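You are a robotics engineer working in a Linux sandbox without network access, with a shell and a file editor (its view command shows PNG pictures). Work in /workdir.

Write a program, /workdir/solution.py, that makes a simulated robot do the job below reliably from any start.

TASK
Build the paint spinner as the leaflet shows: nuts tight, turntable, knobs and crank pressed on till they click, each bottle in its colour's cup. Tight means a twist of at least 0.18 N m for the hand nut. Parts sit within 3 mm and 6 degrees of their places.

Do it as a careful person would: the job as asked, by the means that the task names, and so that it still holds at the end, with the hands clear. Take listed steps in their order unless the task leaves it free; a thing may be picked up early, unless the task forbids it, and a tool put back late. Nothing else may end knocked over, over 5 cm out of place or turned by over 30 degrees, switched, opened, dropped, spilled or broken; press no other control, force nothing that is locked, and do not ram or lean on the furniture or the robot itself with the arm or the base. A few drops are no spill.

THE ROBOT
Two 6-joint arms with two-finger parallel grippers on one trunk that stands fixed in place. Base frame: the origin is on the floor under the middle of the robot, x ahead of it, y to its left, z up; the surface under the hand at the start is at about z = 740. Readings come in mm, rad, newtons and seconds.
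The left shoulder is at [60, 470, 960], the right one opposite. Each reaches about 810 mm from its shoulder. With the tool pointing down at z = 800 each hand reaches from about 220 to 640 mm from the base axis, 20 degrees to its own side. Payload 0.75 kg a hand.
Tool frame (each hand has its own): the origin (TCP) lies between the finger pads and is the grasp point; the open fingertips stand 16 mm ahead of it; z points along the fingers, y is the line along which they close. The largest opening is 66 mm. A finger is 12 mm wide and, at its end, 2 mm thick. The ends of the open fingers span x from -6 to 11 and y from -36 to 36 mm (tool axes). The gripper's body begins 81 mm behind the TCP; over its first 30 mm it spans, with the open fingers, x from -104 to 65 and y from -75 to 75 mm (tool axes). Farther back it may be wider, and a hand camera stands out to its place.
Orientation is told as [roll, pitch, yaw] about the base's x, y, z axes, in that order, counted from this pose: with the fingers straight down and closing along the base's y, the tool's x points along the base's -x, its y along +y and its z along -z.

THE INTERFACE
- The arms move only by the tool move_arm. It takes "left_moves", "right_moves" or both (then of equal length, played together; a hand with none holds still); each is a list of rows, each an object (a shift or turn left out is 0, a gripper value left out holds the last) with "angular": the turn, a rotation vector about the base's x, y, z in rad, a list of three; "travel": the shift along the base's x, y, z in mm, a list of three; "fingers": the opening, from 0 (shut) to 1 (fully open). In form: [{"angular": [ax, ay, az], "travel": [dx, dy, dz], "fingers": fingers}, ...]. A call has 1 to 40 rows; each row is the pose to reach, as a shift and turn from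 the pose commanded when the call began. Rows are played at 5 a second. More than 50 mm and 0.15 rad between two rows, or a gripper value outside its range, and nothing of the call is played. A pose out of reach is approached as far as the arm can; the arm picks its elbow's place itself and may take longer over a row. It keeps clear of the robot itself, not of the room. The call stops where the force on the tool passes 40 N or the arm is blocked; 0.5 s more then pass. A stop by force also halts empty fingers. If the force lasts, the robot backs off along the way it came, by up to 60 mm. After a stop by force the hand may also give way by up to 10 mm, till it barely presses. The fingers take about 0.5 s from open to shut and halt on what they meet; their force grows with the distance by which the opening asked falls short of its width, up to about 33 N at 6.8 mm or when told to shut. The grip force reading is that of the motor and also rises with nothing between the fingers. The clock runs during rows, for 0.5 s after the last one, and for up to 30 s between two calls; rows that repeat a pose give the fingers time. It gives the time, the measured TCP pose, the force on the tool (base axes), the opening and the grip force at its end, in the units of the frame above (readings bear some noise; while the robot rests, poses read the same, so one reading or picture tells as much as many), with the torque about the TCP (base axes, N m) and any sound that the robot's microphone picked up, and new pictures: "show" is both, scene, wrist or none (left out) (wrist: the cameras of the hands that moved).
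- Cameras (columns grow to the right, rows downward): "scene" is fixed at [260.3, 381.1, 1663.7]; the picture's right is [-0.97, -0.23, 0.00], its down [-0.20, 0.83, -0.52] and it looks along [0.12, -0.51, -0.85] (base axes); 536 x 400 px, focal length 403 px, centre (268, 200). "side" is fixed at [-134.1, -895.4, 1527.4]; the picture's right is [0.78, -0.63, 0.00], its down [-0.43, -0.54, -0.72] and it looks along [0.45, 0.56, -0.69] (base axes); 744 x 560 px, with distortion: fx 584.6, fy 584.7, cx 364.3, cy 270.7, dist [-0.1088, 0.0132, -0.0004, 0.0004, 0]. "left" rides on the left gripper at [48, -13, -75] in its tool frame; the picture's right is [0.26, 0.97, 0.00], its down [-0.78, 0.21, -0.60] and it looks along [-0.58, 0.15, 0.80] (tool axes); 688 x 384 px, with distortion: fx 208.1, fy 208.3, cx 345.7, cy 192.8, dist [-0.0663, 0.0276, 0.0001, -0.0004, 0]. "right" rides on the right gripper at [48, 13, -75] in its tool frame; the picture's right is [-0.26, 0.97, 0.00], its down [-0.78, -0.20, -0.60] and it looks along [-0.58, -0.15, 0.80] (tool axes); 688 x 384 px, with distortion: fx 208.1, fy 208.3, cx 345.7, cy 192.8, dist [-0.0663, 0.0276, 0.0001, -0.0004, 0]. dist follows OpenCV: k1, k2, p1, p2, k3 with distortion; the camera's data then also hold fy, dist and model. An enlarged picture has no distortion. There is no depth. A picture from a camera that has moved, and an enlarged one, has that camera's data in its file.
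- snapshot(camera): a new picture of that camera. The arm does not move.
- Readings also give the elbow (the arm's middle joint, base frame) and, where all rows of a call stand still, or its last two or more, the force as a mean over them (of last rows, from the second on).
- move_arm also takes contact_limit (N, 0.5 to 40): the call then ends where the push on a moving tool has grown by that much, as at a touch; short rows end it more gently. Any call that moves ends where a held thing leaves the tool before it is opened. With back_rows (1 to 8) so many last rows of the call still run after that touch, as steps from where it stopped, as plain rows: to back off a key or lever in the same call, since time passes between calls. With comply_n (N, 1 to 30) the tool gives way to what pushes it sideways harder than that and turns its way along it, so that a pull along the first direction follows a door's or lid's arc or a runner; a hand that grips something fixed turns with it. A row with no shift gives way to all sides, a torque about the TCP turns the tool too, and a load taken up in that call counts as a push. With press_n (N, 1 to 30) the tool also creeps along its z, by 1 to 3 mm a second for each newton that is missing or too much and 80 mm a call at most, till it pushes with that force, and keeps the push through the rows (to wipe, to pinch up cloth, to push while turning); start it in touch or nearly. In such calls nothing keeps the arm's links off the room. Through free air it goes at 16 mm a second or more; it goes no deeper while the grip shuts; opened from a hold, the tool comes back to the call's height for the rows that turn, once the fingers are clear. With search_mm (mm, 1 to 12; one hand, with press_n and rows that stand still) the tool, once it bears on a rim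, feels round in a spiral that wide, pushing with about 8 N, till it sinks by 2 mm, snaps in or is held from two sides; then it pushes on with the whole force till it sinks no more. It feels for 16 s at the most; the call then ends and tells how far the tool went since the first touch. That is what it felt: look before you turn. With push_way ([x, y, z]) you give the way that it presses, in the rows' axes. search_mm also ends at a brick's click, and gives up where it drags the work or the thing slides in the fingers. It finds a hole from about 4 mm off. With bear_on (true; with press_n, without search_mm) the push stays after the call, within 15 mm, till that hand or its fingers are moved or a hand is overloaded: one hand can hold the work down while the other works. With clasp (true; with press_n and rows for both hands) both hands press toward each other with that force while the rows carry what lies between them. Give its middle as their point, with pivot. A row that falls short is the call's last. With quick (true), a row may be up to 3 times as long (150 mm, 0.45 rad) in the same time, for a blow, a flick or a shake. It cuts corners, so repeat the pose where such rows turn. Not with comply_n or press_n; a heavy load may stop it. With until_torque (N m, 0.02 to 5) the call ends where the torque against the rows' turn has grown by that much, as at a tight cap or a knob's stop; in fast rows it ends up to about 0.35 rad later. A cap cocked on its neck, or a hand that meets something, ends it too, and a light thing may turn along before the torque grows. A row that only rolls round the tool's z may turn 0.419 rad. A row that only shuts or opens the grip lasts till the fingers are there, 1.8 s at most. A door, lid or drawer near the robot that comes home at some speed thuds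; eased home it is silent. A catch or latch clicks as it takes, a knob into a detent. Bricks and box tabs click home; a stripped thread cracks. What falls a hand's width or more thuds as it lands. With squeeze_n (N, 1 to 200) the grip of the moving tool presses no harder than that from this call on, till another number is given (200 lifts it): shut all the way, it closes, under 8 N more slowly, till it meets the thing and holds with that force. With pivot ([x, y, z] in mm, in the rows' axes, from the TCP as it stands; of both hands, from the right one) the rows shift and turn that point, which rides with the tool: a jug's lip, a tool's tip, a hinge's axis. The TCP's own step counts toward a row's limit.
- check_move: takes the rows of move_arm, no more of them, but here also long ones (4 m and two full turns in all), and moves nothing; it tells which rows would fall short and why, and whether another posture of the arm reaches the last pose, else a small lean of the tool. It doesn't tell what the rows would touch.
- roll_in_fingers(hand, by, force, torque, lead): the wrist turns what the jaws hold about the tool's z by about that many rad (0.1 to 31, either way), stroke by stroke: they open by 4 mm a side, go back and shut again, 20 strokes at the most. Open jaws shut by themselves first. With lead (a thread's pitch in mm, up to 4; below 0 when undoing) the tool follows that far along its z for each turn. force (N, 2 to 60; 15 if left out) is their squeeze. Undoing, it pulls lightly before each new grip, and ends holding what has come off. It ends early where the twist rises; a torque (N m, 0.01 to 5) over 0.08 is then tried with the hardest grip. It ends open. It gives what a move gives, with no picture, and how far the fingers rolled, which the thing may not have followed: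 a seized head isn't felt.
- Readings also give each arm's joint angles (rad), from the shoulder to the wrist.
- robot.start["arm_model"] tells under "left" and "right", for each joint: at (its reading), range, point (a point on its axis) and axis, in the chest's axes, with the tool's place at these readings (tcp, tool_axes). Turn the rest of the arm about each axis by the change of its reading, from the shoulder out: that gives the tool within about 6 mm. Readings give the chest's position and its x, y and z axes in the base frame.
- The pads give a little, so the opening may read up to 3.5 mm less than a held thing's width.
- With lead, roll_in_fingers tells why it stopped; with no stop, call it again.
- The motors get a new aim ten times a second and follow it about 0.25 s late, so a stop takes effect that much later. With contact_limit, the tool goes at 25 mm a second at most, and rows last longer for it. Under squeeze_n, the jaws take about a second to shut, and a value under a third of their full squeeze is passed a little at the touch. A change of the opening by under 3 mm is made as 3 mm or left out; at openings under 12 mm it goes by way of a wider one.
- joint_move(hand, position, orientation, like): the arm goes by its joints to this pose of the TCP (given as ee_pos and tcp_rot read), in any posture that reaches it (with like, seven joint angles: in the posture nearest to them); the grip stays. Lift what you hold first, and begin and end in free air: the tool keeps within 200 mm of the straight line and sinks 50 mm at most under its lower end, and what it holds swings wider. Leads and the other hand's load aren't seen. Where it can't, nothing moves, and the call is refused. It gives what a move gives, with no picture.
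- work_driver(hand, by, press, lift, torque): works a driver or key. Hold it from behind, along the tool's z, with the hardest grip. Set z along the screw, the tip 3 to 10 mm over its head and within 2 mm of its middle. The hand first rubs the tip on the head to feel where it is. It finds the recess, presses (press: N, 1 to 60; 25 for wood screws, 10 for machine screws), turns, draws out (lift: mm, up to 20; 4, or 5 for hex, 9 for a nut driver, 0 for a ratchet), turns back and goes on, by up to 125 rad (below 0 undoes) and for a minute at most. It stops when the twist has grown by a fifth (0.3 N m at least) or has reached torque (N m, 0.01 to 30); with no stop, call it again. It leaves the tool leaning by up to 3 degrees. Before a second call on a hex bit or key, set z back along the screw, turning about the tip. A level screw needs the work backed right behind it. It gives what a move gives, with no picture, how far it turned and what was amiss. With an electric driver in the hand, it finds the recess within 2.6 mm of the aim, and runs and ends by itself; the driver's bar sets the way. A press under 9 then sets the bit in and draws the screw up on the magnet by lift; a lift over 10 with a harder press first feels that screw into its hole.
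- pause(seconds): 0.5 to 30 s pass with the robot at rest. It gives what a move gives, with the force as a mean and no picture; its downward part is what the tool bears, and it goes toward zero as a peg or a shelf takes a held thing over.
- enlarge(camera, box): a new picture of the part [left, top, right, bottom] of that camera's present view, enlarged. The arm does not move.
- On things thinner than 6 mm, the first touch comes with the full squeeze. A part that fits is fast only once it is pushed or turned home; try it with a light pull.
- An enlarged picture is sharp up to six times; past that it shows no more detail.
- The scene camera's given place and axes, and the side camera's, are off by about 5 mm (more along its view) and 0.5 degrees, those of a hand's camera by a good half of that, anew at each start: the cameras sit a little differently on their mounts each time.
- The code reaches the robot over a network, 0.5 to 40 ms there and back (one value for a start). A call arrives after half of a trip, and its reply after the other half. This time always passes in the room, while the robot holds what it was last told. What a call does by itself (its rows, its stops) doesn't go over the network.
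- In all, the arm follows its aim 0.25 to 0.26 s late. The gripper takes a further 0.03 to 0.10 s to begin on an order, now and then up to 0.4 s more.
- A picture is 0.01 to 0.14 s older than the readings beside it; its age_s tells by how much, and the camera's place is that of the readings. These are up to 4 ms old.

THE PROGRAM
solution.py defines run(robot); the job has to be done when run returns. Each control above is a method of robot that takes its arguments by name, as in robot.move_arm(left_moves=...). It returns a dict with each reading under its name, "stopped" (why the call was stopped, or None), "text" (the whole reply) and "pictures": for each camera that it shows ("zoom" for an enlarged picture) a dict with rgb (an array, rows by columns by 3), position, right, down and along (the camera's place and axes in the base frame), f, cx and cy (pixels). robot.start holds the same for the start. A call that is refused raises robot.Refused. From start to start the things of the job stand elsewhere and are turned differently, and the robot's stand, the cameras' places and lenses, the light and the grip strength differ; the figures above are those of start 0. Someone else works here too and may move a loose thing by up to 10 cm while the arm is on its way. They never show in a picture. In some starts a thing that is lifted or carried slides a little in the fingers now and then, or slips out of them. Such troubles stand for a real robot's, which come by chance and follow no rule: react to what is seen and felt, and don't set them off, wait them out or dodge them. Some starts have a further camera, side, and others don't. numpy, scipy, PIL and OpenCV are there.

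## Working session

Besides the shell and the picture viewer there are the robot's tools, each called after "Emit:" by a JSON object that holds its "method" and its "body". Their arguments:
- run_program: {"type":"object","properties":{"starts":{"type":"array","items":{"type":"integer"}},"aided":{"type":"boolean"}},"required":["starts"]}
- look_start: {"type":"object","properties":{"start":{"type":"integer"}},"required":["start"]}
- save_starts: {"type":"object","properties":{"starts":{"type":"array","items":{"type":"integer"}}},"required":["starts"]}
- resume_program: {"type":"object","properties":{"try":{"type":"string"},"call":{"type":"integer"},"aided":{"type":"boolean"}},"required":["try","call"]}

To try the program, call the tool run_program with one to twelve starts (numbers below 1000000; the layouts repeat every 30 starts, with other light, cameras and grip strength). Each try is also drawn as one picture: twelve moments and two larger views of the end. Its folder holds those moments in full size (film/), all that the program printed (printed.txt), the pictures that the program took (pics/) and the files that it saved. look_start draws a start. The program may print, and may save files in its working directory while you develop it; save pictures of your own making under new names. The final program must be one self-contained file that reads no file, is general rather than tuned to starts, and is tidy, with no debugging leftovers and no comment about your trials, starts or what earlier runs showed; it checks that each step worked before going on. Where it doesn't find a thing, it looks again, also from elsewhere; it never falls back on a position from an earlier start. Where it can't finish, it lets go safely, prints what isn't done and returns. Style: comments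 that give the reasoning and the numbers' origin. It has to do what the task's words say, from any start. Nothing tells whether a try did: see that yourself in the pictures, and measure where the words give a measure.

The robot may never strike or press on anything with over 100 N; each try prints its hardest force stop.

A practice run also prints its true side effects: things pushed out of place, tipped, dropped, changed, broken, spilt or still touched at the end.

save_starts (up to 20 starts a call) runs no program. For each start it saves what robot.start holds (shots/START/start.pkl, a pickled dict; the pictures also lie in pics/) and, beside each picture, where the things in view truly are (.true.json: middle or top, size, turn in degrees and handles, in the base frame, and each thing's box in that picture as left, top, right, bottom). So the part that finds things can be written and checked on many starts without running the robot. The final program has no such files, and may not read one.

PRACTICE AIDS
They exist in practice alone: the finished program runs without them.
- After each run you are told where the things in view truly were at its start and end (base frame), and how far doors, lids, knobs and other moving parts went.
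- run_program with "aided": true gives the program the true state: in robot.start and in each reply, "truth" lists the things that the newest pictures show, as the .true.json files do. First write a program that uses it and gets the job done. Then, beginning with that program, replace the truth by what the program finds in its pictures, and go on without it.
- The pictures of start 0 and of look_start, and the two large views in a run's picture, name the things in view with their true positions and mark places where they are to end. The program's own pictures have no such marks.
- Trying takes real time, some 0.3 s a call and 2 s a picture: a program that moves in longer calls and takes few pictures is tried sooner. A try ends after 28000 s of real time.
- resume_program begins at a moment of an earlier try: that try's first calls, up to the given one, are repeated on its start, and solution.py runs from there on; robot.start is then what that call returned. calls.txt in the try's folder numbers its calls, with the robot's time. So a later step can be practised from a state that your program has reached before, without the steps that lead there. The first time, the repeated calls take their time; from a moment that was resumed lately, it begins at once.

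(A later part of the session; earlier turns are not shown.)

```bash
cd /workdir && cat src/k_hands.py && cat src/c_arm.py
```

```text
# ---------------------------------------------------------------------------------------------
# Taking parts, setting them down and bringing them to their seats.
# ---------------------------------------------------------------------------------------------

def way_out(tool):
    """The direction in which the open fingers slide off a part: as near to upward as their pads allow."""
    return unit(UPWARD - tool[:3, 1] * tool[2, 1])


MESHING = ("double gear", "spindle")
OVER = {"bridge": 9.5, "guard": 18}     # these first pass loosely over the spindle, so much higher up
PLATE_RIM = box_points((-154, -84, 0), (154, 84, 1), 40)[::2]


class Builder(Bench):
    def __init__(self, robot):
        super().__init__(robot)
        self.taken_from = self.taken_with = None        # the poses of the last part and of the tool that lifted it

    def grasp(self, arm, part, hold):
        """Shuts the fingers on a part."""
        grip, opening = GRIPS[part.kind], opening_for(part.kind)
        out = way_out(part.M @ hold)
        self.travel(self.use(arm), offset(part.M @ hold, 35 * out), opening)
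        before = part.M
        view = arm.look(part.middle, 1.1 * part.shape.size + 35)
        prior = resting_belief(0.005, 1.5) if part.shape.size < 80 else resting_belief(0.03)
        if self.see([view], part, prior, resting_belief(0.05, 5), 14) < GOOD_FIT:
            raise Mishap("isn't where it was")
        if part.kind not in NOT_ROUND:              # a round part's turn about its axis doesn't matter
            hold = pose(rz(-heading((inv(before) @ part.M)[:3, 0]))) @ hold
        goal = part.M @ hold
        arm.approach(offset(goal, 22 * out), 10 * out, within=1.0, tries=2)
        short = lambda: (arm.tool - goal)[:3, 3] @ out
        arm.move(goal, 5)
        if short() > 2 and arm.force[2] < 5:
            arm.move(goal, 5)
        if short() > 5:
            raise Mishap("blocked the fingers")
        arm.fingers(0, grip.squeeze)
        if abs(arm.width - grip.width + 1) > 3:
            arm.fingers(opening)
            raise Mishap("wasn't between the fingers")
        arm.load = part
        part.put(part.M, arm)

    def take(self, arm, part, hold):
        """Picks a part up and measures how it sits in the hand."""
        self.grasp(arm, part, hold)
        self.taken_from, self.taken_with = part.M, arm.tool
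        arm.move(raised(arm.tool, 8), 4)
        arm.move(raised(arm.tool, 22), 10)
        self.check_load(arm)

    def check_load(self, arm):
        """Measures how the load sits in the hand."""
        part, tool = arm.load, arm.tool
        view = arm.look(part.middle, 1.1 * part.shape.size + 20)
        pads = tool[:3, :3], apply(tool, (0, 0, 8)) - part.M[:3, 3]
        prior = belief(0.006 if part.shape.size < 45 else 0.03, (2.5, 1.5, 2), *pads)
        swung = [tool @ shift(z=9) @ pose(ry(a)) @ shift(z=-9) @ part.local for a in (-0.9, -0.6, -0.3, 0.3, 0.6, 0.9)]
        slid = [raised(part.M, -far) for far in (7, 14, 21)]
        if self.see([view], part, prior, belief((0.1, 0.25, 0.1), (4, 1.5, 5), *pads), 0, FAIR_FIT, swung + slid) < FAIR_FIT:
            raise Mishap("can't be seen in the hand")
        if GRIPS[part.kind].radius:                 # by convention, a wall is held on the part's +y
            part.local = part.local @ pose(rz(heading(inv(part.local)[:3, 3]) - np.pi / 2))
        if part.kind == "grip":
            self.check_ends(view, part)

    def let_go(self, arm, carrier):
        part, arm.load = arm.load, None
        part.put(part.M, carrier)
        arm.fingers(opening_for(part.kind))
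        arm.move(offset(arm.tool, 25 * way_out(arm.tool)), 8)

    def sink(self, arm, goal, past=3.0):
        """Lowers the hand toward a pose in short stretches, which the soft joints turn into a push
        of 15 N at the most. Returns how far above the pose it is held up."""
        height = arm.tool[2, 3] - goal[2, 3]
        for _ in range(20):
            before, aim = height, max(height - 7, -past)
            arm.move(raised(goal, aim), 3.5)
            height = arm.tool[2, 3] - goal[2, 3]
            if height < 1 - past or (arm.force[2] >= TOUCH and height > min(aim + 2, before - 1)):
                break
        return height

    def set_down(self, arm, stops):
        """Puts the load down in the handiest of these poses. If it sits too badly in the hand for
        any, the hand goes back to where it took it."""
        part, room = arm.load, self.room()
        tools = np.concatenate([alike(part.kind, M) for M in stops]) @ inv(part.local)
        cost = effort(arm, room, raised(tools, 2), opening_for(part.kind))
        if cost.min() == np.inf:
            cost = effort(arm, room, raised(tools, 8), opening_for(part.kind), 20)
        goal = tools[cost.argmin()] if cost.min() < np.inf else self.taken_with
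        self.travel(arm, raised(goal, 25))
        self.sink(arm, goal, 6 if part.kind != "dish" else 0)
        self.let_go(arm, None)

    def sight_pose(self, arm, goal, X):
        """The nearest pose to one above the goal from which the camera sees the place X, and a
        good part of the base, past the fingers and their load."""
        marks = np.r_[X + np.r_[14 * SPINS[::4, :3, 0], [(0, 0, -12)]], apply(self.base.M, PLATE_RIM)]
        offsets = [np.r_[far * rz(a)[:2, 0], up] for far in (0, 20, 35, 50, 70, 90, 115) for up in (0, 20, 45)
                   for a in (np.radians(range(0, 360, 30)) if far else [0])]
        poses = np.array([offset(goal, d) for d in sorted(offsets, key=np.linalg.norm)])
        good = within_range(arm.joints_for(poses))
        good &= self.room().clearance(raised(poses, -4), self.moving_points(arm)) > 3
        fingers = finger_shape(arm.width)
        near = [(part.shape, part.M) for part in self.things(arm.load)
                if part.carrier is self.base and np.linalg.norm(part.middle - X) < 130]
        best = []
        for M in poses[good]:
            camera = M @ arm.mount
            eye, seen = camera[:3, 3], apply(inv(camera), marks)
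            rays, far = unit(marks - eye), np.linalg.norm(marks - eye, axis=1)
            shown = (abs(seen[:, :2]) < seen[:, 2:] * (1.2, 0.75)).all(1)
            for shape, N in [(fingers, M), (arm.load.shape, M @ arm.load.local)] + near:
                shown &= shape.hit(apply(inv(N), eye), rays @ N[:3, :3]) > far - 22
            best.append((shown[:7].mean() + min(shown[7:].mean(), 0.25), M))
            if best[-1][0] >= 1.25:
                break
        return max(best, key=lambda b: b[0], default=(0, raised(goal, 45)))[1]

    def assembly(self):
        """The base and the large parts on it as one shape, and what may hide them."""
        riders = [self.fitted[kind] for kind in ("bridge", "guard") if kind in self.fitted]
        others = [(part.shape, part.M) for part in self.things(self.base, *riders)
                  if np.linalg.norm(part.middle - self.base.middle) < 300]
        return Group([(BASE, np.eye(4))] + [(part.shape, part.local) for part in riders]), others

    def see_base(self, view, guesses=None):
        """Measures the base anew: it is light, and slides at every sideways push."""
        whole, others = self.assembly()
        found = []
        for (turn, place, rounds), guess in product(((0.03, 6, (6,)), (0.1, 15, COARSE), (0.2, 40, (60, 40) + COARSE)),
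                                                    guesses or [self.base.M]):
            prior, level = belief((0.006, 0.006, turn), (place, place, 1.5)), pose(rz(heading(guess[:3, 0])), (*guess[:2, 3], PLATE))
            M = sharpen([view], whole, fit([view], whole, level, prior, rounds, others)[0], prior, others)
            found.append((merit_of([view], whole, M, others, 0.15), M))
            if found[-1][0] > 0.7:
                break
        merit, M = max(found, key=lambda f: f[0])
        if merit < GOOD_FIT:
            raise Mishap("lost sight of the base")
        self.base.put(M, None)
        return merit

    def find_base_again(self, arm):
        """Looks for the base from high up, to 120 mm and 35 degrees from where it was."""
        self.look_from_above(arm, self.base.middle, 400)
        view = arm.look(self.base.middle, 560)
        small = view.shrunk(int(np.ceil(view.scale(self.base.middle) / 0.25)))
        tried = [slide_into_place(small, self.assembly()[0], self.base.M @ pose(rz(a)), 120) for a in np.linspace(-0.6, 0.6, 13)]
        self.see_base(view, [self.base.M] + best_of(tried, 3))

    def see_rider(self, view, part):
        """Measures a part on the base. It can only turn there, so any shift is that of the base."""
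        local, turn = part.local, (0.004, 0.004, 0.2 if part.kind == "crank" else 0.004)
        self.see([view], part, belief(turn, (1, 1, 0.7)), belief(turn, (3, 3, 0.7)), least=FAIR_FIT)
        seen = part.M
        part.local = local @ pose(rz(heading((inv(local) @ part.local)[:3, 0])))
        self.base.put(offset(self.base.M, (seen - part.M)[:3, 3]), None)

    def see_host(self, arm, host, X):
        """Measures the base and, most exactly near the place X, the part that takes the next one."""
        views = [arm.look(), arm.look(X, 70)]
        self.see_base(views[0])
        if host is self.base:
            prior = belief((0.003, 0.003, 0.004), (1.2, 1.2, 0.8))
            host.put(fit(views, FITTINGS, host.M, prior, (4, 4, 3, 2), self.in_front(host))[0], None)
        else:
            self.see_rider(views[1], host)
        return views

    def meshing(self, arm, step, seat):
        """The seat, turned by under half a tooth so that the teeth fall between those of its mate."""
        mate = self.fitted["crank gear" if step.kind == "double gear" else "double gear"]
        self.see([arm.look(mate.middle, 125)], mate, belief((0.004, 0.004, 0.1), (0.4, 0.4, 0.4)))
        turn_of = lambda M: heading((inv(self.base.M) @ M)[:3, 0])
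        wanted = np.pi / 10 - 3 * (turn_of(mate.M) - np.pi)
        return seat @ pose(rz(wrap(wanted - turn_of(seat), 2 * np.pi / arm.load.shape.tooth_count)))

    def holding(self, arm, M):
        """Measures the load, and returns the tool's pose that holds it in the pose M."""
        self.check_load(arm)
        tool = M @ inv(arm.load.local)
        slid = (inv(arm.load.local) - inv(self.taken_from) @ self.taken_with)[2] @ (0, 0, 9, 1)     # the pads, up the part
        if slid > 7 or gap(forward(arm.side, arm.joints_for(tool) + arm.offset), tool)[0] > 3:
            raise Mishap("sits badly in the hand")
        return tool

    def bring_over(self, arm, step):
        """Takes the load to just above where it enters, by sight. Returns the tool's pose at the seat."""
        part, host = arm.load, self.fitted[step.host]
        seats = lambda: seats_for(step, host.M, self.base.M)
        costs = seat_costs(arm, self.room(), step, seats(), inv(part.local)[None])[0]
        if costs.min() == np.inf:
            costs = seat_costs(arm, self.room(), step._replace(spare=0), seats(), raised(inv(part.local), 4)[None])[0]
        if costs.min() == np.inf:
            raise Mishap("sits badly in the hand")
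        seat = seats()[0][costs.argmin()]
        clear = step.entry + OVER.get(step.kind, 0) + 3 - (seat[2, 3] - apply(host.M, step.seat)[2])
        X = apply(host.M, step.seat) + (0, 0, step.entry)
        if step.kind in OVER:
            X = apply(self.base.M, (SPINDLE_X, PIN_Y, 60))
        self.travel(arm, self.sight_pose(arm, raised(seat @ inv(part.local), clear + 8), X))
        self.see_host(arm, host, X)
        seat = seats()[0][costs.argmin()]
        if step.kind in MESHING:
            seat = self.meshing(arm, step, seat)
        self.travel(arm, self.holding(arm, raised(seat, clear + 12)))
        above = self.holding(arm, raised(seat, clear))
        arm.approach(above, 10 * UPWARD)
        if aside(arm.tool, above) > 6:
            raise Mishap("doesn't get over its seat")
        return raised(above, -clear)


# ---------------------------------------------------------------------------------------------
# The arms: geometry (from robot.start["arm_model"]) and motion against the joints' friction.
# ---------------------------------------------------------------------------------------------

SHOULDER = {"right": np.array([60.0, -470, 960]), "left": np.array([60.0, 470, 960])}
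UPPER_ARM, FOREARM, HAND = np.array([59.55, 0, 300.0]), 300.0, 199.7
DOWN = np.diag([-1.0, 1, -1])                                   # the tool's axes at roll = pitch = yaw = 0
WRIST_TO_TOOL = np.array([[0, 0, 1.0], [0, 1, 0], [-1, 0, 0]])
# The joint ranges, less a margin; the elbow and the wrist's pitch also stay off their straight
# positions, where small moves of the tool need large moves of the joints.
JOINT_LOW = np.array([-2.9, -1.7, 0.46, -2.6, 0.2, -2.88])
JOINT_HIGH = np.array([2.9, 1.215, 2.95, 2.6, 2.1, 2.88])
STRETCH = 601.6                         # from shoulder to wrist, with the elbow just past that margin
WIDE_OPEN = 66.0
TOUCH = 5.0                             # N: on the way down through free air the force reads under 4
STIFFNESS = np.array([43, 265, 227, 78, 37, 10.4])      # N m a rad; fits the force of a push on the table
LEAST_TURN = np.array([0.5, 1, 1, 2, 2, 2]) / 1000     # smaller turns are lost in the readings' noise


def links(side, q):
    """The elbow, the wrist and the tool's pose at these joint angles."""
    A = rz(q[0]) @ ry(q[1])
    B = A @ ry(q[2] - np.pi / 2)
    W = B @ rx(q[3]) @ ry(q[4]) @ rx(q[5])
    elbow = SHOULDER[side] + A @ UPPER_ARM
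    wrist = elbow + B[:, 0] * FOREARM
    return elbow, wrist, pose(W @ WRIST_TO_TOOL, wrist + W[:, 0] * HAND)


def forward(side, q):
    return links(side, q)[2]


def inverse(side, M, stretch=605.8):
    """Joint angles, elbow up, for one tool pose or a stack of them; pulled in if it is too far."""
    w = M[..., :3, 3] - M[..., :3, 2] * HAND - SHOULDER[side]
    upper, bend = np.linalg.norm(UPPER_ARM), np.arctan2(UPPER_ARM[0], UPPER_ARM[2])
    d = np.minimum(np.linalg.norm(w, axis=-1), stretch)
    q0 = np.arctan2(w[..., 1], w[..., 0])
    q1 = (np.arctan2(np.hypot(w[..., 0], w[..., 1]), w[..., 2]) - bend
          - np.arccos(np.clip((upper ** 2 + d ** 2 - FOREARM ** 2) / (2 * upper * d), -1, 1)))
    q2 = np.pi + bend - np.arccos(np.clip((upper ** 2 + FOREARM ** 2 - d ** 2) / (2 * upper * FOREARM), -1, 1))
    B = Rotation.from_euler("ZY", np.stack([q0, q1 + q2 - np.pi / 2], -1)).as_matrix()
    W = np.swapaxes(B, -1, -2) @ M[..., :3, :3] @ WRIST_TO_TOOL.T
    return np.stack([q0, q1, q2, np.arctan2(W[..., 1, 0], -W[..., 2, 0]), np.arccos(np.clip(W[..., 0, 0], -1, 1)),
                     np.arctan2(W[..., 0, 1], W[..., 0, 2])], -1)


def jacobian(side, q):
    """The tool's turn and shift (base axes) for each rad of each joint."""
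    elbow, wrist, M = links(side, q)
    A = rz(q[0])
    B = A @ ry(q[1] + q[2] - np.pi / 2)
    axes = np.array([UPWARD, A[:, 1], A[:, 1], B[:, 0], (B @ rx(q[3]))[:, 1], M[:3, 2]])
    points = np.array([SHOULDER[side], SHOULDER[side], elbow, wrist, wrist, wrist])
    return np.r_[axes.T, np.cross(axes, M[:3, 3] - points).T]


def hand_axes(yaw, lean=0.0):
    """Fingers down, closing level; a positive lean points them outward along the yaw."""
    return rz(yaw) @ ry(-lean) @ DOWN


def between(A, B, share):
    return pose(rot(rotvec(B[:3, :3] @ A[:3, :3].T) * share) @ A[:3, :3], A[:3, 3] + (B[:3, 3] - A[:3, 3]) * share)


def gap(A, B):
    return np.linalg.norm(A[:3, 3] - B[:3, 3]), np.linalg.norm(rotvec(A[:3, :3] @ B[:3, :3].T))


def aside(A, B):
    return np.linalg.norm((A - B)[:2, 3])


def lag(side, q):
    """How far each joint's command has to lead it in a slow move: a share for the arm's weight
    and one against the way it turns, for friction. Both were measured over the work space."""
    _, wrist, M = links(side, q)
    outward = rz(q[0])[:, 0]
    reach = (wrist + 100 * M[:3, 2] - SHOULDER[side]) @ outward
    weight = np.array([0, -0.0485 * reach, -6, 1, -1 - 5 * M[:3, 2] @ outward, 0])
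    friction = np.array([2, 9 + 0.0205 * reach, 7, 1.5, 3.5, 2])
    return weight / 1000, friction / 1000


class Mishap(Exception):
    """A move that went wrong, after which the step can be tried again."""


class Arm:
    """Moves an arm by its joints, with their lag added to every command."""

    def __init__(self, robot, side):
        self.robot, self.side = robot, side
        self.offset = np.zeros(6)               # true joint angles less their readings
        self.squeeze = self.load = None
        self.clicks = 0                         # how many have been heard while this arm moved
        self.read(robot.start)
        self.command = self.q.copy()
        self.lens = robot.start["pictures"][side]
        self.told_mount = inv(self.tool) @ camera_pose(self.lens)
        self.mount, self.mount_doubt = self.told_mount.copy(), 5.0
        self.balance, self.woods = np.full(3, 1 / 255, np.float32), []

    def read(self, reply):
        self.reply = reply
        R = Rotation.from_euler("xyz", reply[self.side + "_tcp_rot"]).as_matrix() @ DOWN
        self.q = inverse(self.side, pose(R, reply[self.side + "_ee_pos"]))
        self.width = reply[self.side + "_grip_width"]
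        self.force = np.array(reply.get(self.side + "_mean force", reply[self.side + "_force"]))
        self.moment = np.array(reply[self.side + "_moment"])
        self.clicks += any(sound in reply.get("heard", "") for sound in ("snap", "click"))

    @property
    def tool(self):
        return forward(self.side, self.q + self.offset)

    M = tool                                    # as the carrier of a part

    def joints_for(self, M):
        return inverse(self.side, M, STRETCH) - self.offset

    def send(self, commands, opening=None, **options):
        """Plays joint commands as rows, split where a step is longer than a row may be. Returns
        False at a stop that the options asked for; any other stop is a mishap."""
        steps, last = [], self.command
        for command in commands:
            far, turn = gap(forward(self.side, last), forward(self.side, command))
            count = int(max(far / 46, turn / 0.14)) + 1
            steps += [last + (command - last) * (k + 1) / count for k in range(count)]
            last = command
        for k in range(0, len(steps), 40):
            start, rows = forward(self.side, self.command), []
            for command in steps[k:k + 40]:
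                d = difference(forward(self.side, command), start)
                rows.append({"angular": d[:3].tolist(), "travel": d[3:].tolist()})
                if opening is not None:
                    rows[-1]["fingers"] = float(np.clip(opening / WIDE_OPEN, 0, 1))
            self.read(self.robot.move_arm(**{self.side + "_moves": rows}, **options))
            if self.reply["stopped"]:               # the robot then holds its pose, against most of the arm's weight
                self.command = self.q + 0.75 * lag(self.side, self.q)[0]
                if not options or "left the tool" in self.reply["stopped"]:
                    raise Mishap(self.reply["stopped"])
                return False
            self.command = command
        return True

    def follow(self, path, opening=None, learn=True, **options):
        """Plays joint angles, one set for each row. The robot doesn't report its command, so
        after a free move it is taken to lead each joint that has turned by just that joint's lag."""
        commands, last, lead, way = [], self.q, self.command - self.q, np.zeros(6)
        for q in path:
            moving = abs(q - last) > LEAST_TURN
            way, last = np.where(moving, np.sign(q - last), way), np.where(moving, q, last)
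            weight, friction = lag(self.side, last)
            lead = np.where(way != 0, weight + way * friction, lead)
            commands.append(last + lead)
        done = self.send(commands, opening, **options)
        if done and learn and self.force[2] < TOUCH:
            self.command = np.where(way != 0, self.q + lead, self.command)
        return done

    def line(self, goal, step):
        """Joint angles along a straight line to a tool pose, in rows of this many mm."""
        start = self.tool
        far, turn = gap(start, goal)
        count = int(max(far, turn * 300) / step) + 1
        return [self.joints_for(between(start, goal, (k + 1) / count)) for k in range(count)]

    def move(self, goal, step=8.0, opening=None, **options):
        """A straight move; after a slow one, two more rows let the joints come to rest."""
        path = self.line(goal, step)
        return self.follow(path + path[-1:] * (2 if step < 10 else 0), opening, **options)

    def approach(self, goal, back, within=0.8, tries=3):
        """Comes to a pose from the offset back, and does so again till it isn't beside it. The
        joints stick, so small corrections fail, but the same approach twice ends alike."""
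        for k in range(tries):
            if k or gap(self.tool, goal)[0] > np.linalg.norm(back) + 3:
                self.move(moved(goal, np.r_[0, 0, 0, back]), 12)
            self.move(goal, 4)
            miss = difference(self.tool, goal)
            if np.linalg.norm(np.cross(miss[3:], unit(back))) < within and np.linalg.norm(miss[:3]) < within / 80:
                break

    def swing_to(self, q, opening=None):
        """A fast move in free air, straight in the joints, with a soft start and end."""
        middle = forward(self.side, (self.q + q) / 2)
        far = gap(forward(self.side, self.q), middle)[0] + gap(middle, forward(self.side, q))[0]
        count = int(max(far / 40, abs(q - self.q).max() / 0.12)) + 1
        shares = np.r_[0.4, np.arange(1, count), count - 0.35, count - 0.1, count] / count
        return self.follow([self.q + (q - self.q) * s for s in np.sort(shares)], opening, learn=False)

    def fingers(self, opening, squeeze=None):
        options = {}
        if squeeze is not None and squeeze != self.squeeze:
            self.squeeze = options["squeeze_n"] = squeeze
        return self.send([self.command], opening, **options)

    def lost_load(self):
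        return "left the tool" in self.reply["text"] or self.width < GRIPS[self.load.kind].width - 4

    def twist_about(self, X):
        """The torque on the tool about the upright line through X."""
        return (self.moment + np.cross(self.tool[:3, 3] - X, self.force) / 1000)[2]

    def lead_for(self, force=(0, 0, 0), twist=0.0):
        """How far the joints' commands have to lead for the tool to push and twist this hard."""
        return jacobian(self.side, self.q).T @ np.r_[0, 0, twist, np.divide(force, 1000)] / STIFFNESS

    def push(self, force):
        """A step toward pushing straight down with this force. A command that simply lay deeper
        would push half as hard outward too, so each joint is led by its own share of the load."""
        sideways = self.force[:2] * ramp(np.linalg.norm(self.force[:2]), 2, 6)
        self.send([self.command + self.lead_for(np.r_[0.6 * sideways, np.clip(self.force[2] - force, -8, 12)])] * 3)

    def bear(self, force):
        """Pushes down with about this force on what the tool or its load stands on."""
        for _ in range(6):
            if abs(self.force[2] - force) > 1.5 + force / 10:
                self.push(force)

    def feel_round(self, width):
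        """Has the robot search in a spiral for the hole under the load."""
        before, down = self.q, -forward(self.side, self.q)[:3, :3] @ self.tool[2, :3]
        if self.send([self.command] * 3, press_n=8, search_mm=width, push_way=down.tolist()):
            self.command = self.command + self.q - before

    def look(self, X=None, size=None):
        """An enlarged picture that is size mm high at the place X; else the camera's whole view."""
        lens = self.lens
        whole = np.array(lens["rgb"].shape[1::-1], float)
        corner, span = np.zeros(2), whole
        if X is not None:
            x, y, z = apply(inv(self.tool @ self.mount), X)
            z = max(z, 20)
            span = whole * np.clip(size * lens["f"] / z / whole[1], 1 / 6, 1)
            bend = 1 + lens["dist"][0] * min((x * x + y * y) / z ** 2, 1)
            middle = np.array([x, y]) / z * bend * lens["f"] + (lens["cx"], lens["cy"])
            corner = np.clip(middle - span / 2, 0, whole - span)
        picture = self.robot.enlarge(camera=self.side, box=np.r_[corner, corner + span].tolist())["pictures"]["zoom"]
        self.q = inverse(self.side, camera_pose(picture) @ inv(self.told_mount))
        return View(picture, self)

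    def viewpoint(self, X, distance, R):
        """The tool pose with these axes from which the camera sees X clear of the fingers."""
        return pose(R, X - R @ (CLEAR_SIGHT * distance + self.mount[:3, 3]))


CLEAR_SIGHT = unit([-0.24, 0, 1])       # in the tool's axes: between the picture's top and the fingers
```

```bash
cd /workdir && cat src/j_bench.py && cat src/g_find.py
```

```text
# ---------------------------------------------------------------------------------------------
# The work bench: what is known of it, looking, and moving the hands over it.
# ---------------------------------------------------------------------------------------------

GOOD_FIT, FAIR_FIT = 0.5, 0.4      # the lesser merit will do where the hand has felt that the part is
HOLLOW = 0.6        # the grip's hole is a quarter as bright as its rim, its shut end about as bright


class Bench:
    def __init__(self, robot):
        self.robot = robot
        self.arms = self.right, self.left = Arm(robot, "right"), Arm(robot, "left")
        self.base = self.heights = self.usable = None
        self.parts, self.fitted = [], {}

    def survey_views(self, stagger=0.0):
        """Pictures of the whole work area, from above the leaflet's top. The parts lie within
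        530 mm of the base to either side; the wall at the table's end is some 300 mm farther."""
        views = []
        for arm in self.arms:
            self.park(*(other for other in self.arms if other is not arm))
            rows = [y for y in self.base.M[1, 3] + stagger + np.arange(-420, 550, 120) if (y < 0) == (arm is self.right)]
            for k, y in enumerate(rows):
                for x in (290, 450, 610)[::(-1) ** k]:
                    way = np.array([x, y, 0]) - SHOULDER[arm.side] * (1, 1, 0)
                    reach = np.linalg.norm(way)
                    M = pose(hand_axes(heading(way), np.interp(reach, (250, 450, 560, 720), (-0.05, 0.05, 0.25, 0.35))),
                             SHOULDER[arm.side] + way * min(560 / reach, 1) + (0, 0, 60))
                    arm.swing_to(arm.joints_for(M), WIDE_OPEN)
                    sight = arm.tool @ arm.mount[:, 3]
                    views.append(arm.look(sight[:3] + 370 * arm.tool[:3, :3] @ CLEAR_SIGHT, 340))
                    views[-1].note_wood()
        return views

    def survey(self):
        """Calibrates the arms, finds all parts and maps the table."""
        high_views, views = [], []
        self.base = self.fitted["base"] = Part("base", calibrate_arms(self.arms, high_views))
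        for stagger in (0, 60):
            views += self.survey_views(stagger)
            chart = colour_chart(views, {SHAPES[kind].colour for kind in KIT} | {"wood", "mat"})
            self.parts = find_parts(views, chart, KIT, [self.base.points])
            if len(self.parts) == len(KIT):
                break
        self.heights = height_map(views + high_views, chart, self.things())
        self.usable = footprint(np.concatenate([part.points for part in self.things()]))    # surely on the table
        for part in self.parts:
            if part.kind == "bridge":
                self.usable &= ~footprint(part.points)                                     # it hides its rails

    def things(self, *without):
        return [part for part in [self.base] + self.parts if part not in without]

    def room(self, *without):
        return Room(self.heights, self.things(*without, *(arm.load for arm in self.arms)))

    def in_front(self, part):
        """The shapes and poses of what may hide this part."""
        return [(other.shape, other.M) for other in self.things(part)
                if np.linalg.norm(other.middle - part.middle) < (other.shape.size + part.shape.size) / 2 + 90]

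    def see(self, views, part, prior, loose=None, reach=0, least=GOOD_FIT, tipped=()):
        """Fits a part to these views, from up to reach mm off, and keeps the fit if it is good.
        Where it is poor, the looser prior gets a try, if need be from the tipped poses, and is
        believed if it fits clearly better."""
        shape, others, guess = part.shape, self.in_front(part), part.M
        coarse = lambda: views[0].shrunk(int(round(views[0].scale(part.middle) / np.clip(40 / shape.size, 0.6, 1.5))))
        if reach:
            guess = slide_into_place(coarse(), shape, guess, reach)[1]
        M = sharpen(views, shape, guess, prior, others)
        merit = merit_of(views, shape, M, others, 0.2)
        if merit < 0.8 and loose is not None:
            starts = [M, fit(views, shape, guess, loose, (40,) + COARSE, others)[0]]
            if merit < GOOD_FIT:
                starts += best_of([slide_into_place(coarse(), shape, N, 5) for N in tipped], 4)
            for start in starts:
                N = sharpen(views, shape, sharpen(views, shape, start, loose, others), loose, others)
                other = merit_of(views, shape, N, others, 0.2)
                if other > merit + 0.1:
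                    merit, M = other - 0.08, N
        if merit > least:
            part.put(M, part.carrier)
        return merit

    def moving_points(self, arm, opening=None):
        """Points on the hand and on what it holds, in the tool's frame."""
        points = hand_points(round(max(arm.width, opening or 0)))
        if arm.load is None:
            return points
        X = arm.load.shape.points
        return np.r_[points, with_margin(apply(arm.load.local, X[::len(X) // 600 + 1]), 2)]

    def travel(self, arm, goal, opening=None):
        """Takes the hand straight up, across and straight down to a pose, as low as there is room."""
        room, points, start = self.room(), self.moving_points(arm, opening), arm.tool
        droop = min(4 + gap(start, goal)[0] / 20, 14)       # a long move keeps less well to its way
        routes = []
        for rise, pull in product((0, 12, 30, 55, 85, 120, 170, 230), (0, 0.25)):
            top = max(start[2, 3], goal[2, 3]) + rise
            ends = [raised(M, top - M[2, 3]) for M in (start, goal)]
            inner = [moved(M, np.r_[0, 0, 0, (SHOULDER[arm.side] - M[:3, 3]) * (pull, pull, 0)]) for M in ends]
            corners = [arm.joints_for(M) for M in ([ends[0], *inner, ends[1]] if pull else ends)]
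            path = np.concatenate([np.linspace(a, b, int(abs(b - a).max() / 0.025) + 2) for a, b in zip(corners, corners[1:])])
            clear = room.clearance(np.array([raised(forward(arm.side, q), -droop) for q in path]), points).min()
            routes.append((min(clear, droop), ends, corners))
            if clear >= droop:
                break
        _, ends, corners = max(routes, key=lambda route: route[0])
        if ends[0][2, 3] > start[2, 3] + 1:
            arm.move(ends[0], 20)
        for q in corners[1:]:
            arm.swing_to(q, opening)
        if ends[1][2, 3] > goal[2, 3] + 1:
            arm.move(goal, 20)

    def park(self, *arms):
        for arm in arms:
            M = forward(arm.side, PARKED[arm.side])
            if gap(arm.tool, M)[0] > 60:
                if self.heights is None:
                    arm.swing_to(PARKED[arm.side])
                else:
                    self.travel(arm, M)

    def use(self, arm):
        self.park(*(other for other in self.arms if other is not arm))
        return arm

    def nearer_arm(self, X):
        reach = [np.linalg.norm((X - SHOULDER[arm.side])[:2]) for arm in self.arms]
        return self.right if reach[0] < max(reach[1], 620) else self.left

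    def look_from_above(self, arm, X, distance, yaws=(0, 0.6, -0.6, 1.2, -1.2), leans=(0.2, 0, 0.45, -0.2, 0.7)):
        """Takes the camera to the first of these viewpoints on X that the arm can reach."""
        room, bearing = self.room(), heading(X - SHOULDER[arm.side])
        poses = np.array([arm.viewpoint(X, distance + farther, hand_axes(bearing + yaw, lean))
                          for farther in (0, 50, 120) for yaw in yaws for lean in leans])
        good = within_range(arm.joints_for(poses)) & (room.clearance(raised(poses, -15), hand_points(WIDE_OPEN)) > 10)
        self.travel(arm, poses[good.argmax() if good.any() else -1], None if arm.load else WIDE_OPEN)

    def inspect(self, part):
        """Measures a loose part from close by. Tells whether it is still there."""
        arm, shape = self.use(self.nearer_arm(part.middle)), part.shape
        self.look_from_above(arm, part.middle, 165 + shape.size / 3)
        view = arm.look(part.middle, 1.1 * shape.size + 45)
        cocked = [part.M @ pose(rot(angle * axis)) for angle in (0.25, 0.45, 0.65) for axis in SPINS[::2, :3, 0]]
        merit = self.see([view], part, resting_belief(0.12), resting_belief(0.2, 5), 15, tipped=cocked)
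        if merit < 0.65:
            other, M = recognise(view, part.kind, part.middle, 20)
            if other > max(merit, GOOD_FIT):
                merit = other
                part.put(M, None)
        if merit < GOOD_FIT:
            return False
        # One picture tells a small part's tilt and height poorly, and most stand or lie level on the floor.
        axis, middle, others = part.M[:3, 2], part.middle, self.in_front(part)
        M = pose(swing(axis, unit(axis * (1, 1, 0)) if abs(axis[2]) < 0.5 else UPWARD) @ part.M[:3, :3])
        above = middle[2] + (apply(M, shape.points) - apply(M, shape.middle))[:, 2].min() - min(self.heights[cells(middle)], MAT)
        if above < 6:
            middle = view.at_height(view.project(middle), middle[2] - above)
        M = sharpen([view], shape, shift(*(middle - apply(M, shape.middle))) @ M, resting_belief(0.004, 1.5), others)
        if merit_of([view], shape, M, others) > merit - (0.15 if gap(M, part.M)[1] < 0.12 else 0.04):
            part.put(M, None)
        if part.kind == "grip":
            self.tell_ends(arm, part)
        return True

    def tell_ends(self, arm, part):
        """The crank's grip has nearly the same outline either way round, so look into one end."""
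        axis = part.M[:3, 2]
        if abs(axis[2]) < 0.7:
            yaw = wrap(heading(axis) - heading(part.middle - SHOULDER[arm.side]), np.pi)
            self.look_from_above(arm, part.middle, 160, (yaw, 0.75 * yaw, yaw + np.pi), (0.6, 0.5, 0.75))
        view = arm.look(part.middle, 60)
        self.see([view], part, resting_belief(0.01, 1.5), reach=8)
        self.check_ends(view, part)

    def check_ends(self, view, part):
        """Turns the grip's pose end for end if the view shows its hole at the top or none at its foot."""
        seen = hollowness(view, part)
        note("ends", seen)
        if seen and (seen[1] < HOLLOW) == (seen[0] > 0):
            part.put(part.M @ pose(rx(np.pi), 2 * part.shape.middle), part.carrier)

    def views_round(self, X):
        """Four pictures of the table to some 200 mm round a place."""
        arm, views = self.use(self.nearer_arm(X)), []
        for corner in SPINS[3::6]:
            self.look_from_above(arm, X + 70 * corner[:3, 0], 380)
            views.append(arm.look(X + 20 * corner[:3, 0], 420))
        return views

    def locate(self, part):
        """Finds a loose part: where it was last seen, else round that place, else anywhere."""
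        X, colour = np.r_[part.middle[:2], CHART_HEIGHT], part.shape.colour
        alike_in_colour = [other.points for other in self.parts if other is not part and other.shape.colour == colour]
        cups = [apply(self.base.M, apply(shift(*place), SHAPES["knob"].points)) for place in CUPS.values()]
        for look in (None, lambda: self.views_round(X), self.survey_views, lambda: self.survey_views(60)):
            if look:
                views = look()
                found = find_parts(views, colour_chart(views, {colour, "wood", "mat"}), [part.kind], alike_in_colour + cups)
                if not found:
                    continue
                part.put(found[0].M, None)
            if self.inspect(part):
                return
        raise Failure(f"the {part.kind} wasn't found")


# ---------------------------------------------------------------------------------------------
# Finding the parts.
# ---------------------------------------------------------------------------------------------

def resting_belief(tilt, height=3.0):
    """What is known of a part on the table before it is seen: nearly level, and about how high."""
    return belief((tilt, tilt, 0.5), (15, 15, height))


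def merit_of(views, shape, M, others=(), in_view=0.6):
    """How well the views bear a part's pose out: about 0.8 where it is right, under 0.5 elsewhere,
    and less where a smaller share of it than in_view is in the pictures."""
    edges, colours, shares = np.array([agreement(view, shape, M, others) for view in views]).T
    weight = 0.25 if {"black", "white"} & set(shape.cone_colours) else 0.5      # these differ little from the mats
    return ((1 - weight) * edges + weight * np.minimum(1.3 * colours, 1)) @ shares / max(shares.sum(), in_view)


def best_phase(views, shape, M, others=()):
    """A gear's pose, turned about its axis to where its teeth are."""
    turns = [M @ pose(rz(2 * np.pi * k / 8 / shape.tooth_count)) for k in range(-4, 4)]
    return max(turns, key=lambda N: sum(agreement(view, shape, N, others)[0] for view in views))


def sharpen(views, shape, M, prior, others=()):
    """Fits a part that is within a few mm of its pose, first in pictures in which it is small."""
    guess = M
    for pixels_a_mm in (0.8, 1.6, 3.5, 9):
        small = [view.shrunk(int(round(view.scale(M[:3, 3]) / pixels_a_mm))) for view in views]
        if shape.tooth_count and pixels_a_mm == 1.6:
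            M = best_phase(small, shape, M, others)
            guess = guess @ pose(rz(heading((inv(guess) @ M)[:3, 0])))
        M = fit(small, shape, M, prior, (3, 3), others, guess)[0]
    return M


def best_of(tried, count):
    """The poses with the highest scores, from pairs of score and pose."""
    return [M for _, M in sorted(tried, key=lambda pair: -pair[0])[:count]]


def recognise(view, kind, place, reach, floor=MAT - 2):
    """The best pose for this kind of part within reach of a place, and its merit."""
    shape, tried = SHAPES[kind], []
    small = view.shrunk(int(round(view.scale(place) / np.clip(40 / shape.size, 0.6, 1.5))))
    for rest in RESTS[kind]:
        if rest in (0, 180) and kind not in NOT_ROUND:
            yaws = np.arange(4) * np.pi / 2 / shape.tooth_count if shape.tooth_count else [0]
        else:
            yaws = np.radians(np.arange(0, 360, 5 if kind == "bridge" else 45 if rest == 35 else 15))
        for yaw in yaws:
            M = resting(kind, rest, yaw, np.r_[place[:2], floor])
            middle = apply(M, shape.middle)
            M = moved(M, np.r_[0, 0, 0, view.at_height(view.project(place), middle[2]) - middle])
            tried.append(slide_into_place(small, shape, M, reach))
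    best = [sharpen([view], shape, M, resting_belief(0.12)) for M in best_of(tried, 3)]
    return max(((merit_of([view], shape, M), M) for M in best), key=lambda t: t[0])


def hollowness(view, part):
    """Which end of the crank's grip a view shows (0 for its foot), and how dark that end's middle
    is beside its rim; None if it shows neither well."""
    eye, length = apply(inv(part.M), view.eye), 2 * part.shape.middle[2]
    end = UPWARD * length * (eye[2] > length / 2)
    uv = view.project(apply(part.M, end + np.multiply.outer((1.5, 2.8, 5.6, 6.2), SPINS[:, :3, 0])))
    if abs(unit(eye - end)[2]) < 0.5 or view.shows(uv).mean() < 0.7:
        return None
    middle, rim = np.median(sample(view.rgb, uv).reshape(2, -1), axis=1)
    return end[2], middle / rim


def views_of(views, X, size, count):
    """Those of the views that show a place best: all round it, large and from above."""
    ring = X + size / 2 * np.array([rz(a)[:, 0] for a in np.arange(8) * np.pi / 4] + [0 * UPWARD])
    worth = [view.shows(view.project(ring)).mean() ** 3 * view.scale(X) * unit(view.eye - X)[2] for view in views]
    return [views[k] for k in np.argsort(worth)[::-1][:count] if worth[k] > 0.3 * max(worth)]


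def blobs(share, kind):
    """The middles of the patches on a colour's chart that have about the size of this kind."""
    size, width = SHAPES[kind].size, np.ptp(SHAPES[kind].points[:, 1])
    mask = cv2.morphologyEx((share > 0.4).astype(np.uint8), cv2.MORPH_OPEN, np.ones((int(width / 6 / CELL) + 1,) * 2))
    found = []
    for outline in cv2.findContours(mask, cv2.RETR_EXTERNAL, cv2.CHAIN_APPROX_NONE)[0]:
        (column, row), sides, _ = cv2.minAreaRect(outline)
        short, long = (np.sort(sides) + 1) * CELL
        if short > 0.4 * width and long < 1.3 * size + 20 and (size < 90 or long > size / 2):
            middle = np.r_[MAP_CORNER + np.array([row, column]) * CELL, CHART_HEIGHT]
            found.append((cv2.contourArea(outline) * CELL ** 2 / size ** 2, middle))
    return [middle for _, middle in sorted(found, key=lambda f: -f[0])[:12]]


def find_parts(views, chart, kinds, known):
    """Recognises parts of these kinds, the largest first, apart from the known things' points."""
    found = []
    on_table = cv2.blur((chart["wood"] + chart["mat"]).astype(np.float32), (121, 121)) > 0.15
    for kind in sorted(set(kinds), key=lambda kind: (-np.ptp(SHAPES[kind].points[:, :2], axis=0).prod(), kind)):
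        taken = distance_to(np.any([footprint(X) for X in known + [part.points for part in found]], axis=0)) < 3
        shape, tried = SHAPES[kind], []
        for place in blobs(chart[shape.colour] * (on_table & ~taken), kind):
            best = views_of(views, place, shape.size + 10, 3)
            for first in best[:2]:
                M = recognise(first, kind, place, 8 + shape.size / 5)[1]
                merits = [merit_of([view], shape, sharpen([view], shape, M, belief(0.03, 2))) for view in best]
                tried.append((np.mean(merits) - 0.1 / len(merits), M))
            for view in best:
                view.maps.clear()
        fresh = []
        for merit, M in sorted(tried, key=lambda t: -t[0]):
            part = Part(kind, M)
            apart = not taken[cells(part.middle)] and all(np.linalg.norm(part.middle - other.middle) > 15 for other in fresh)
            if merit > 0.45 and apart:
                fresh.append(part)
        found += fresh[:kinds.count(kind)]
    return found
```

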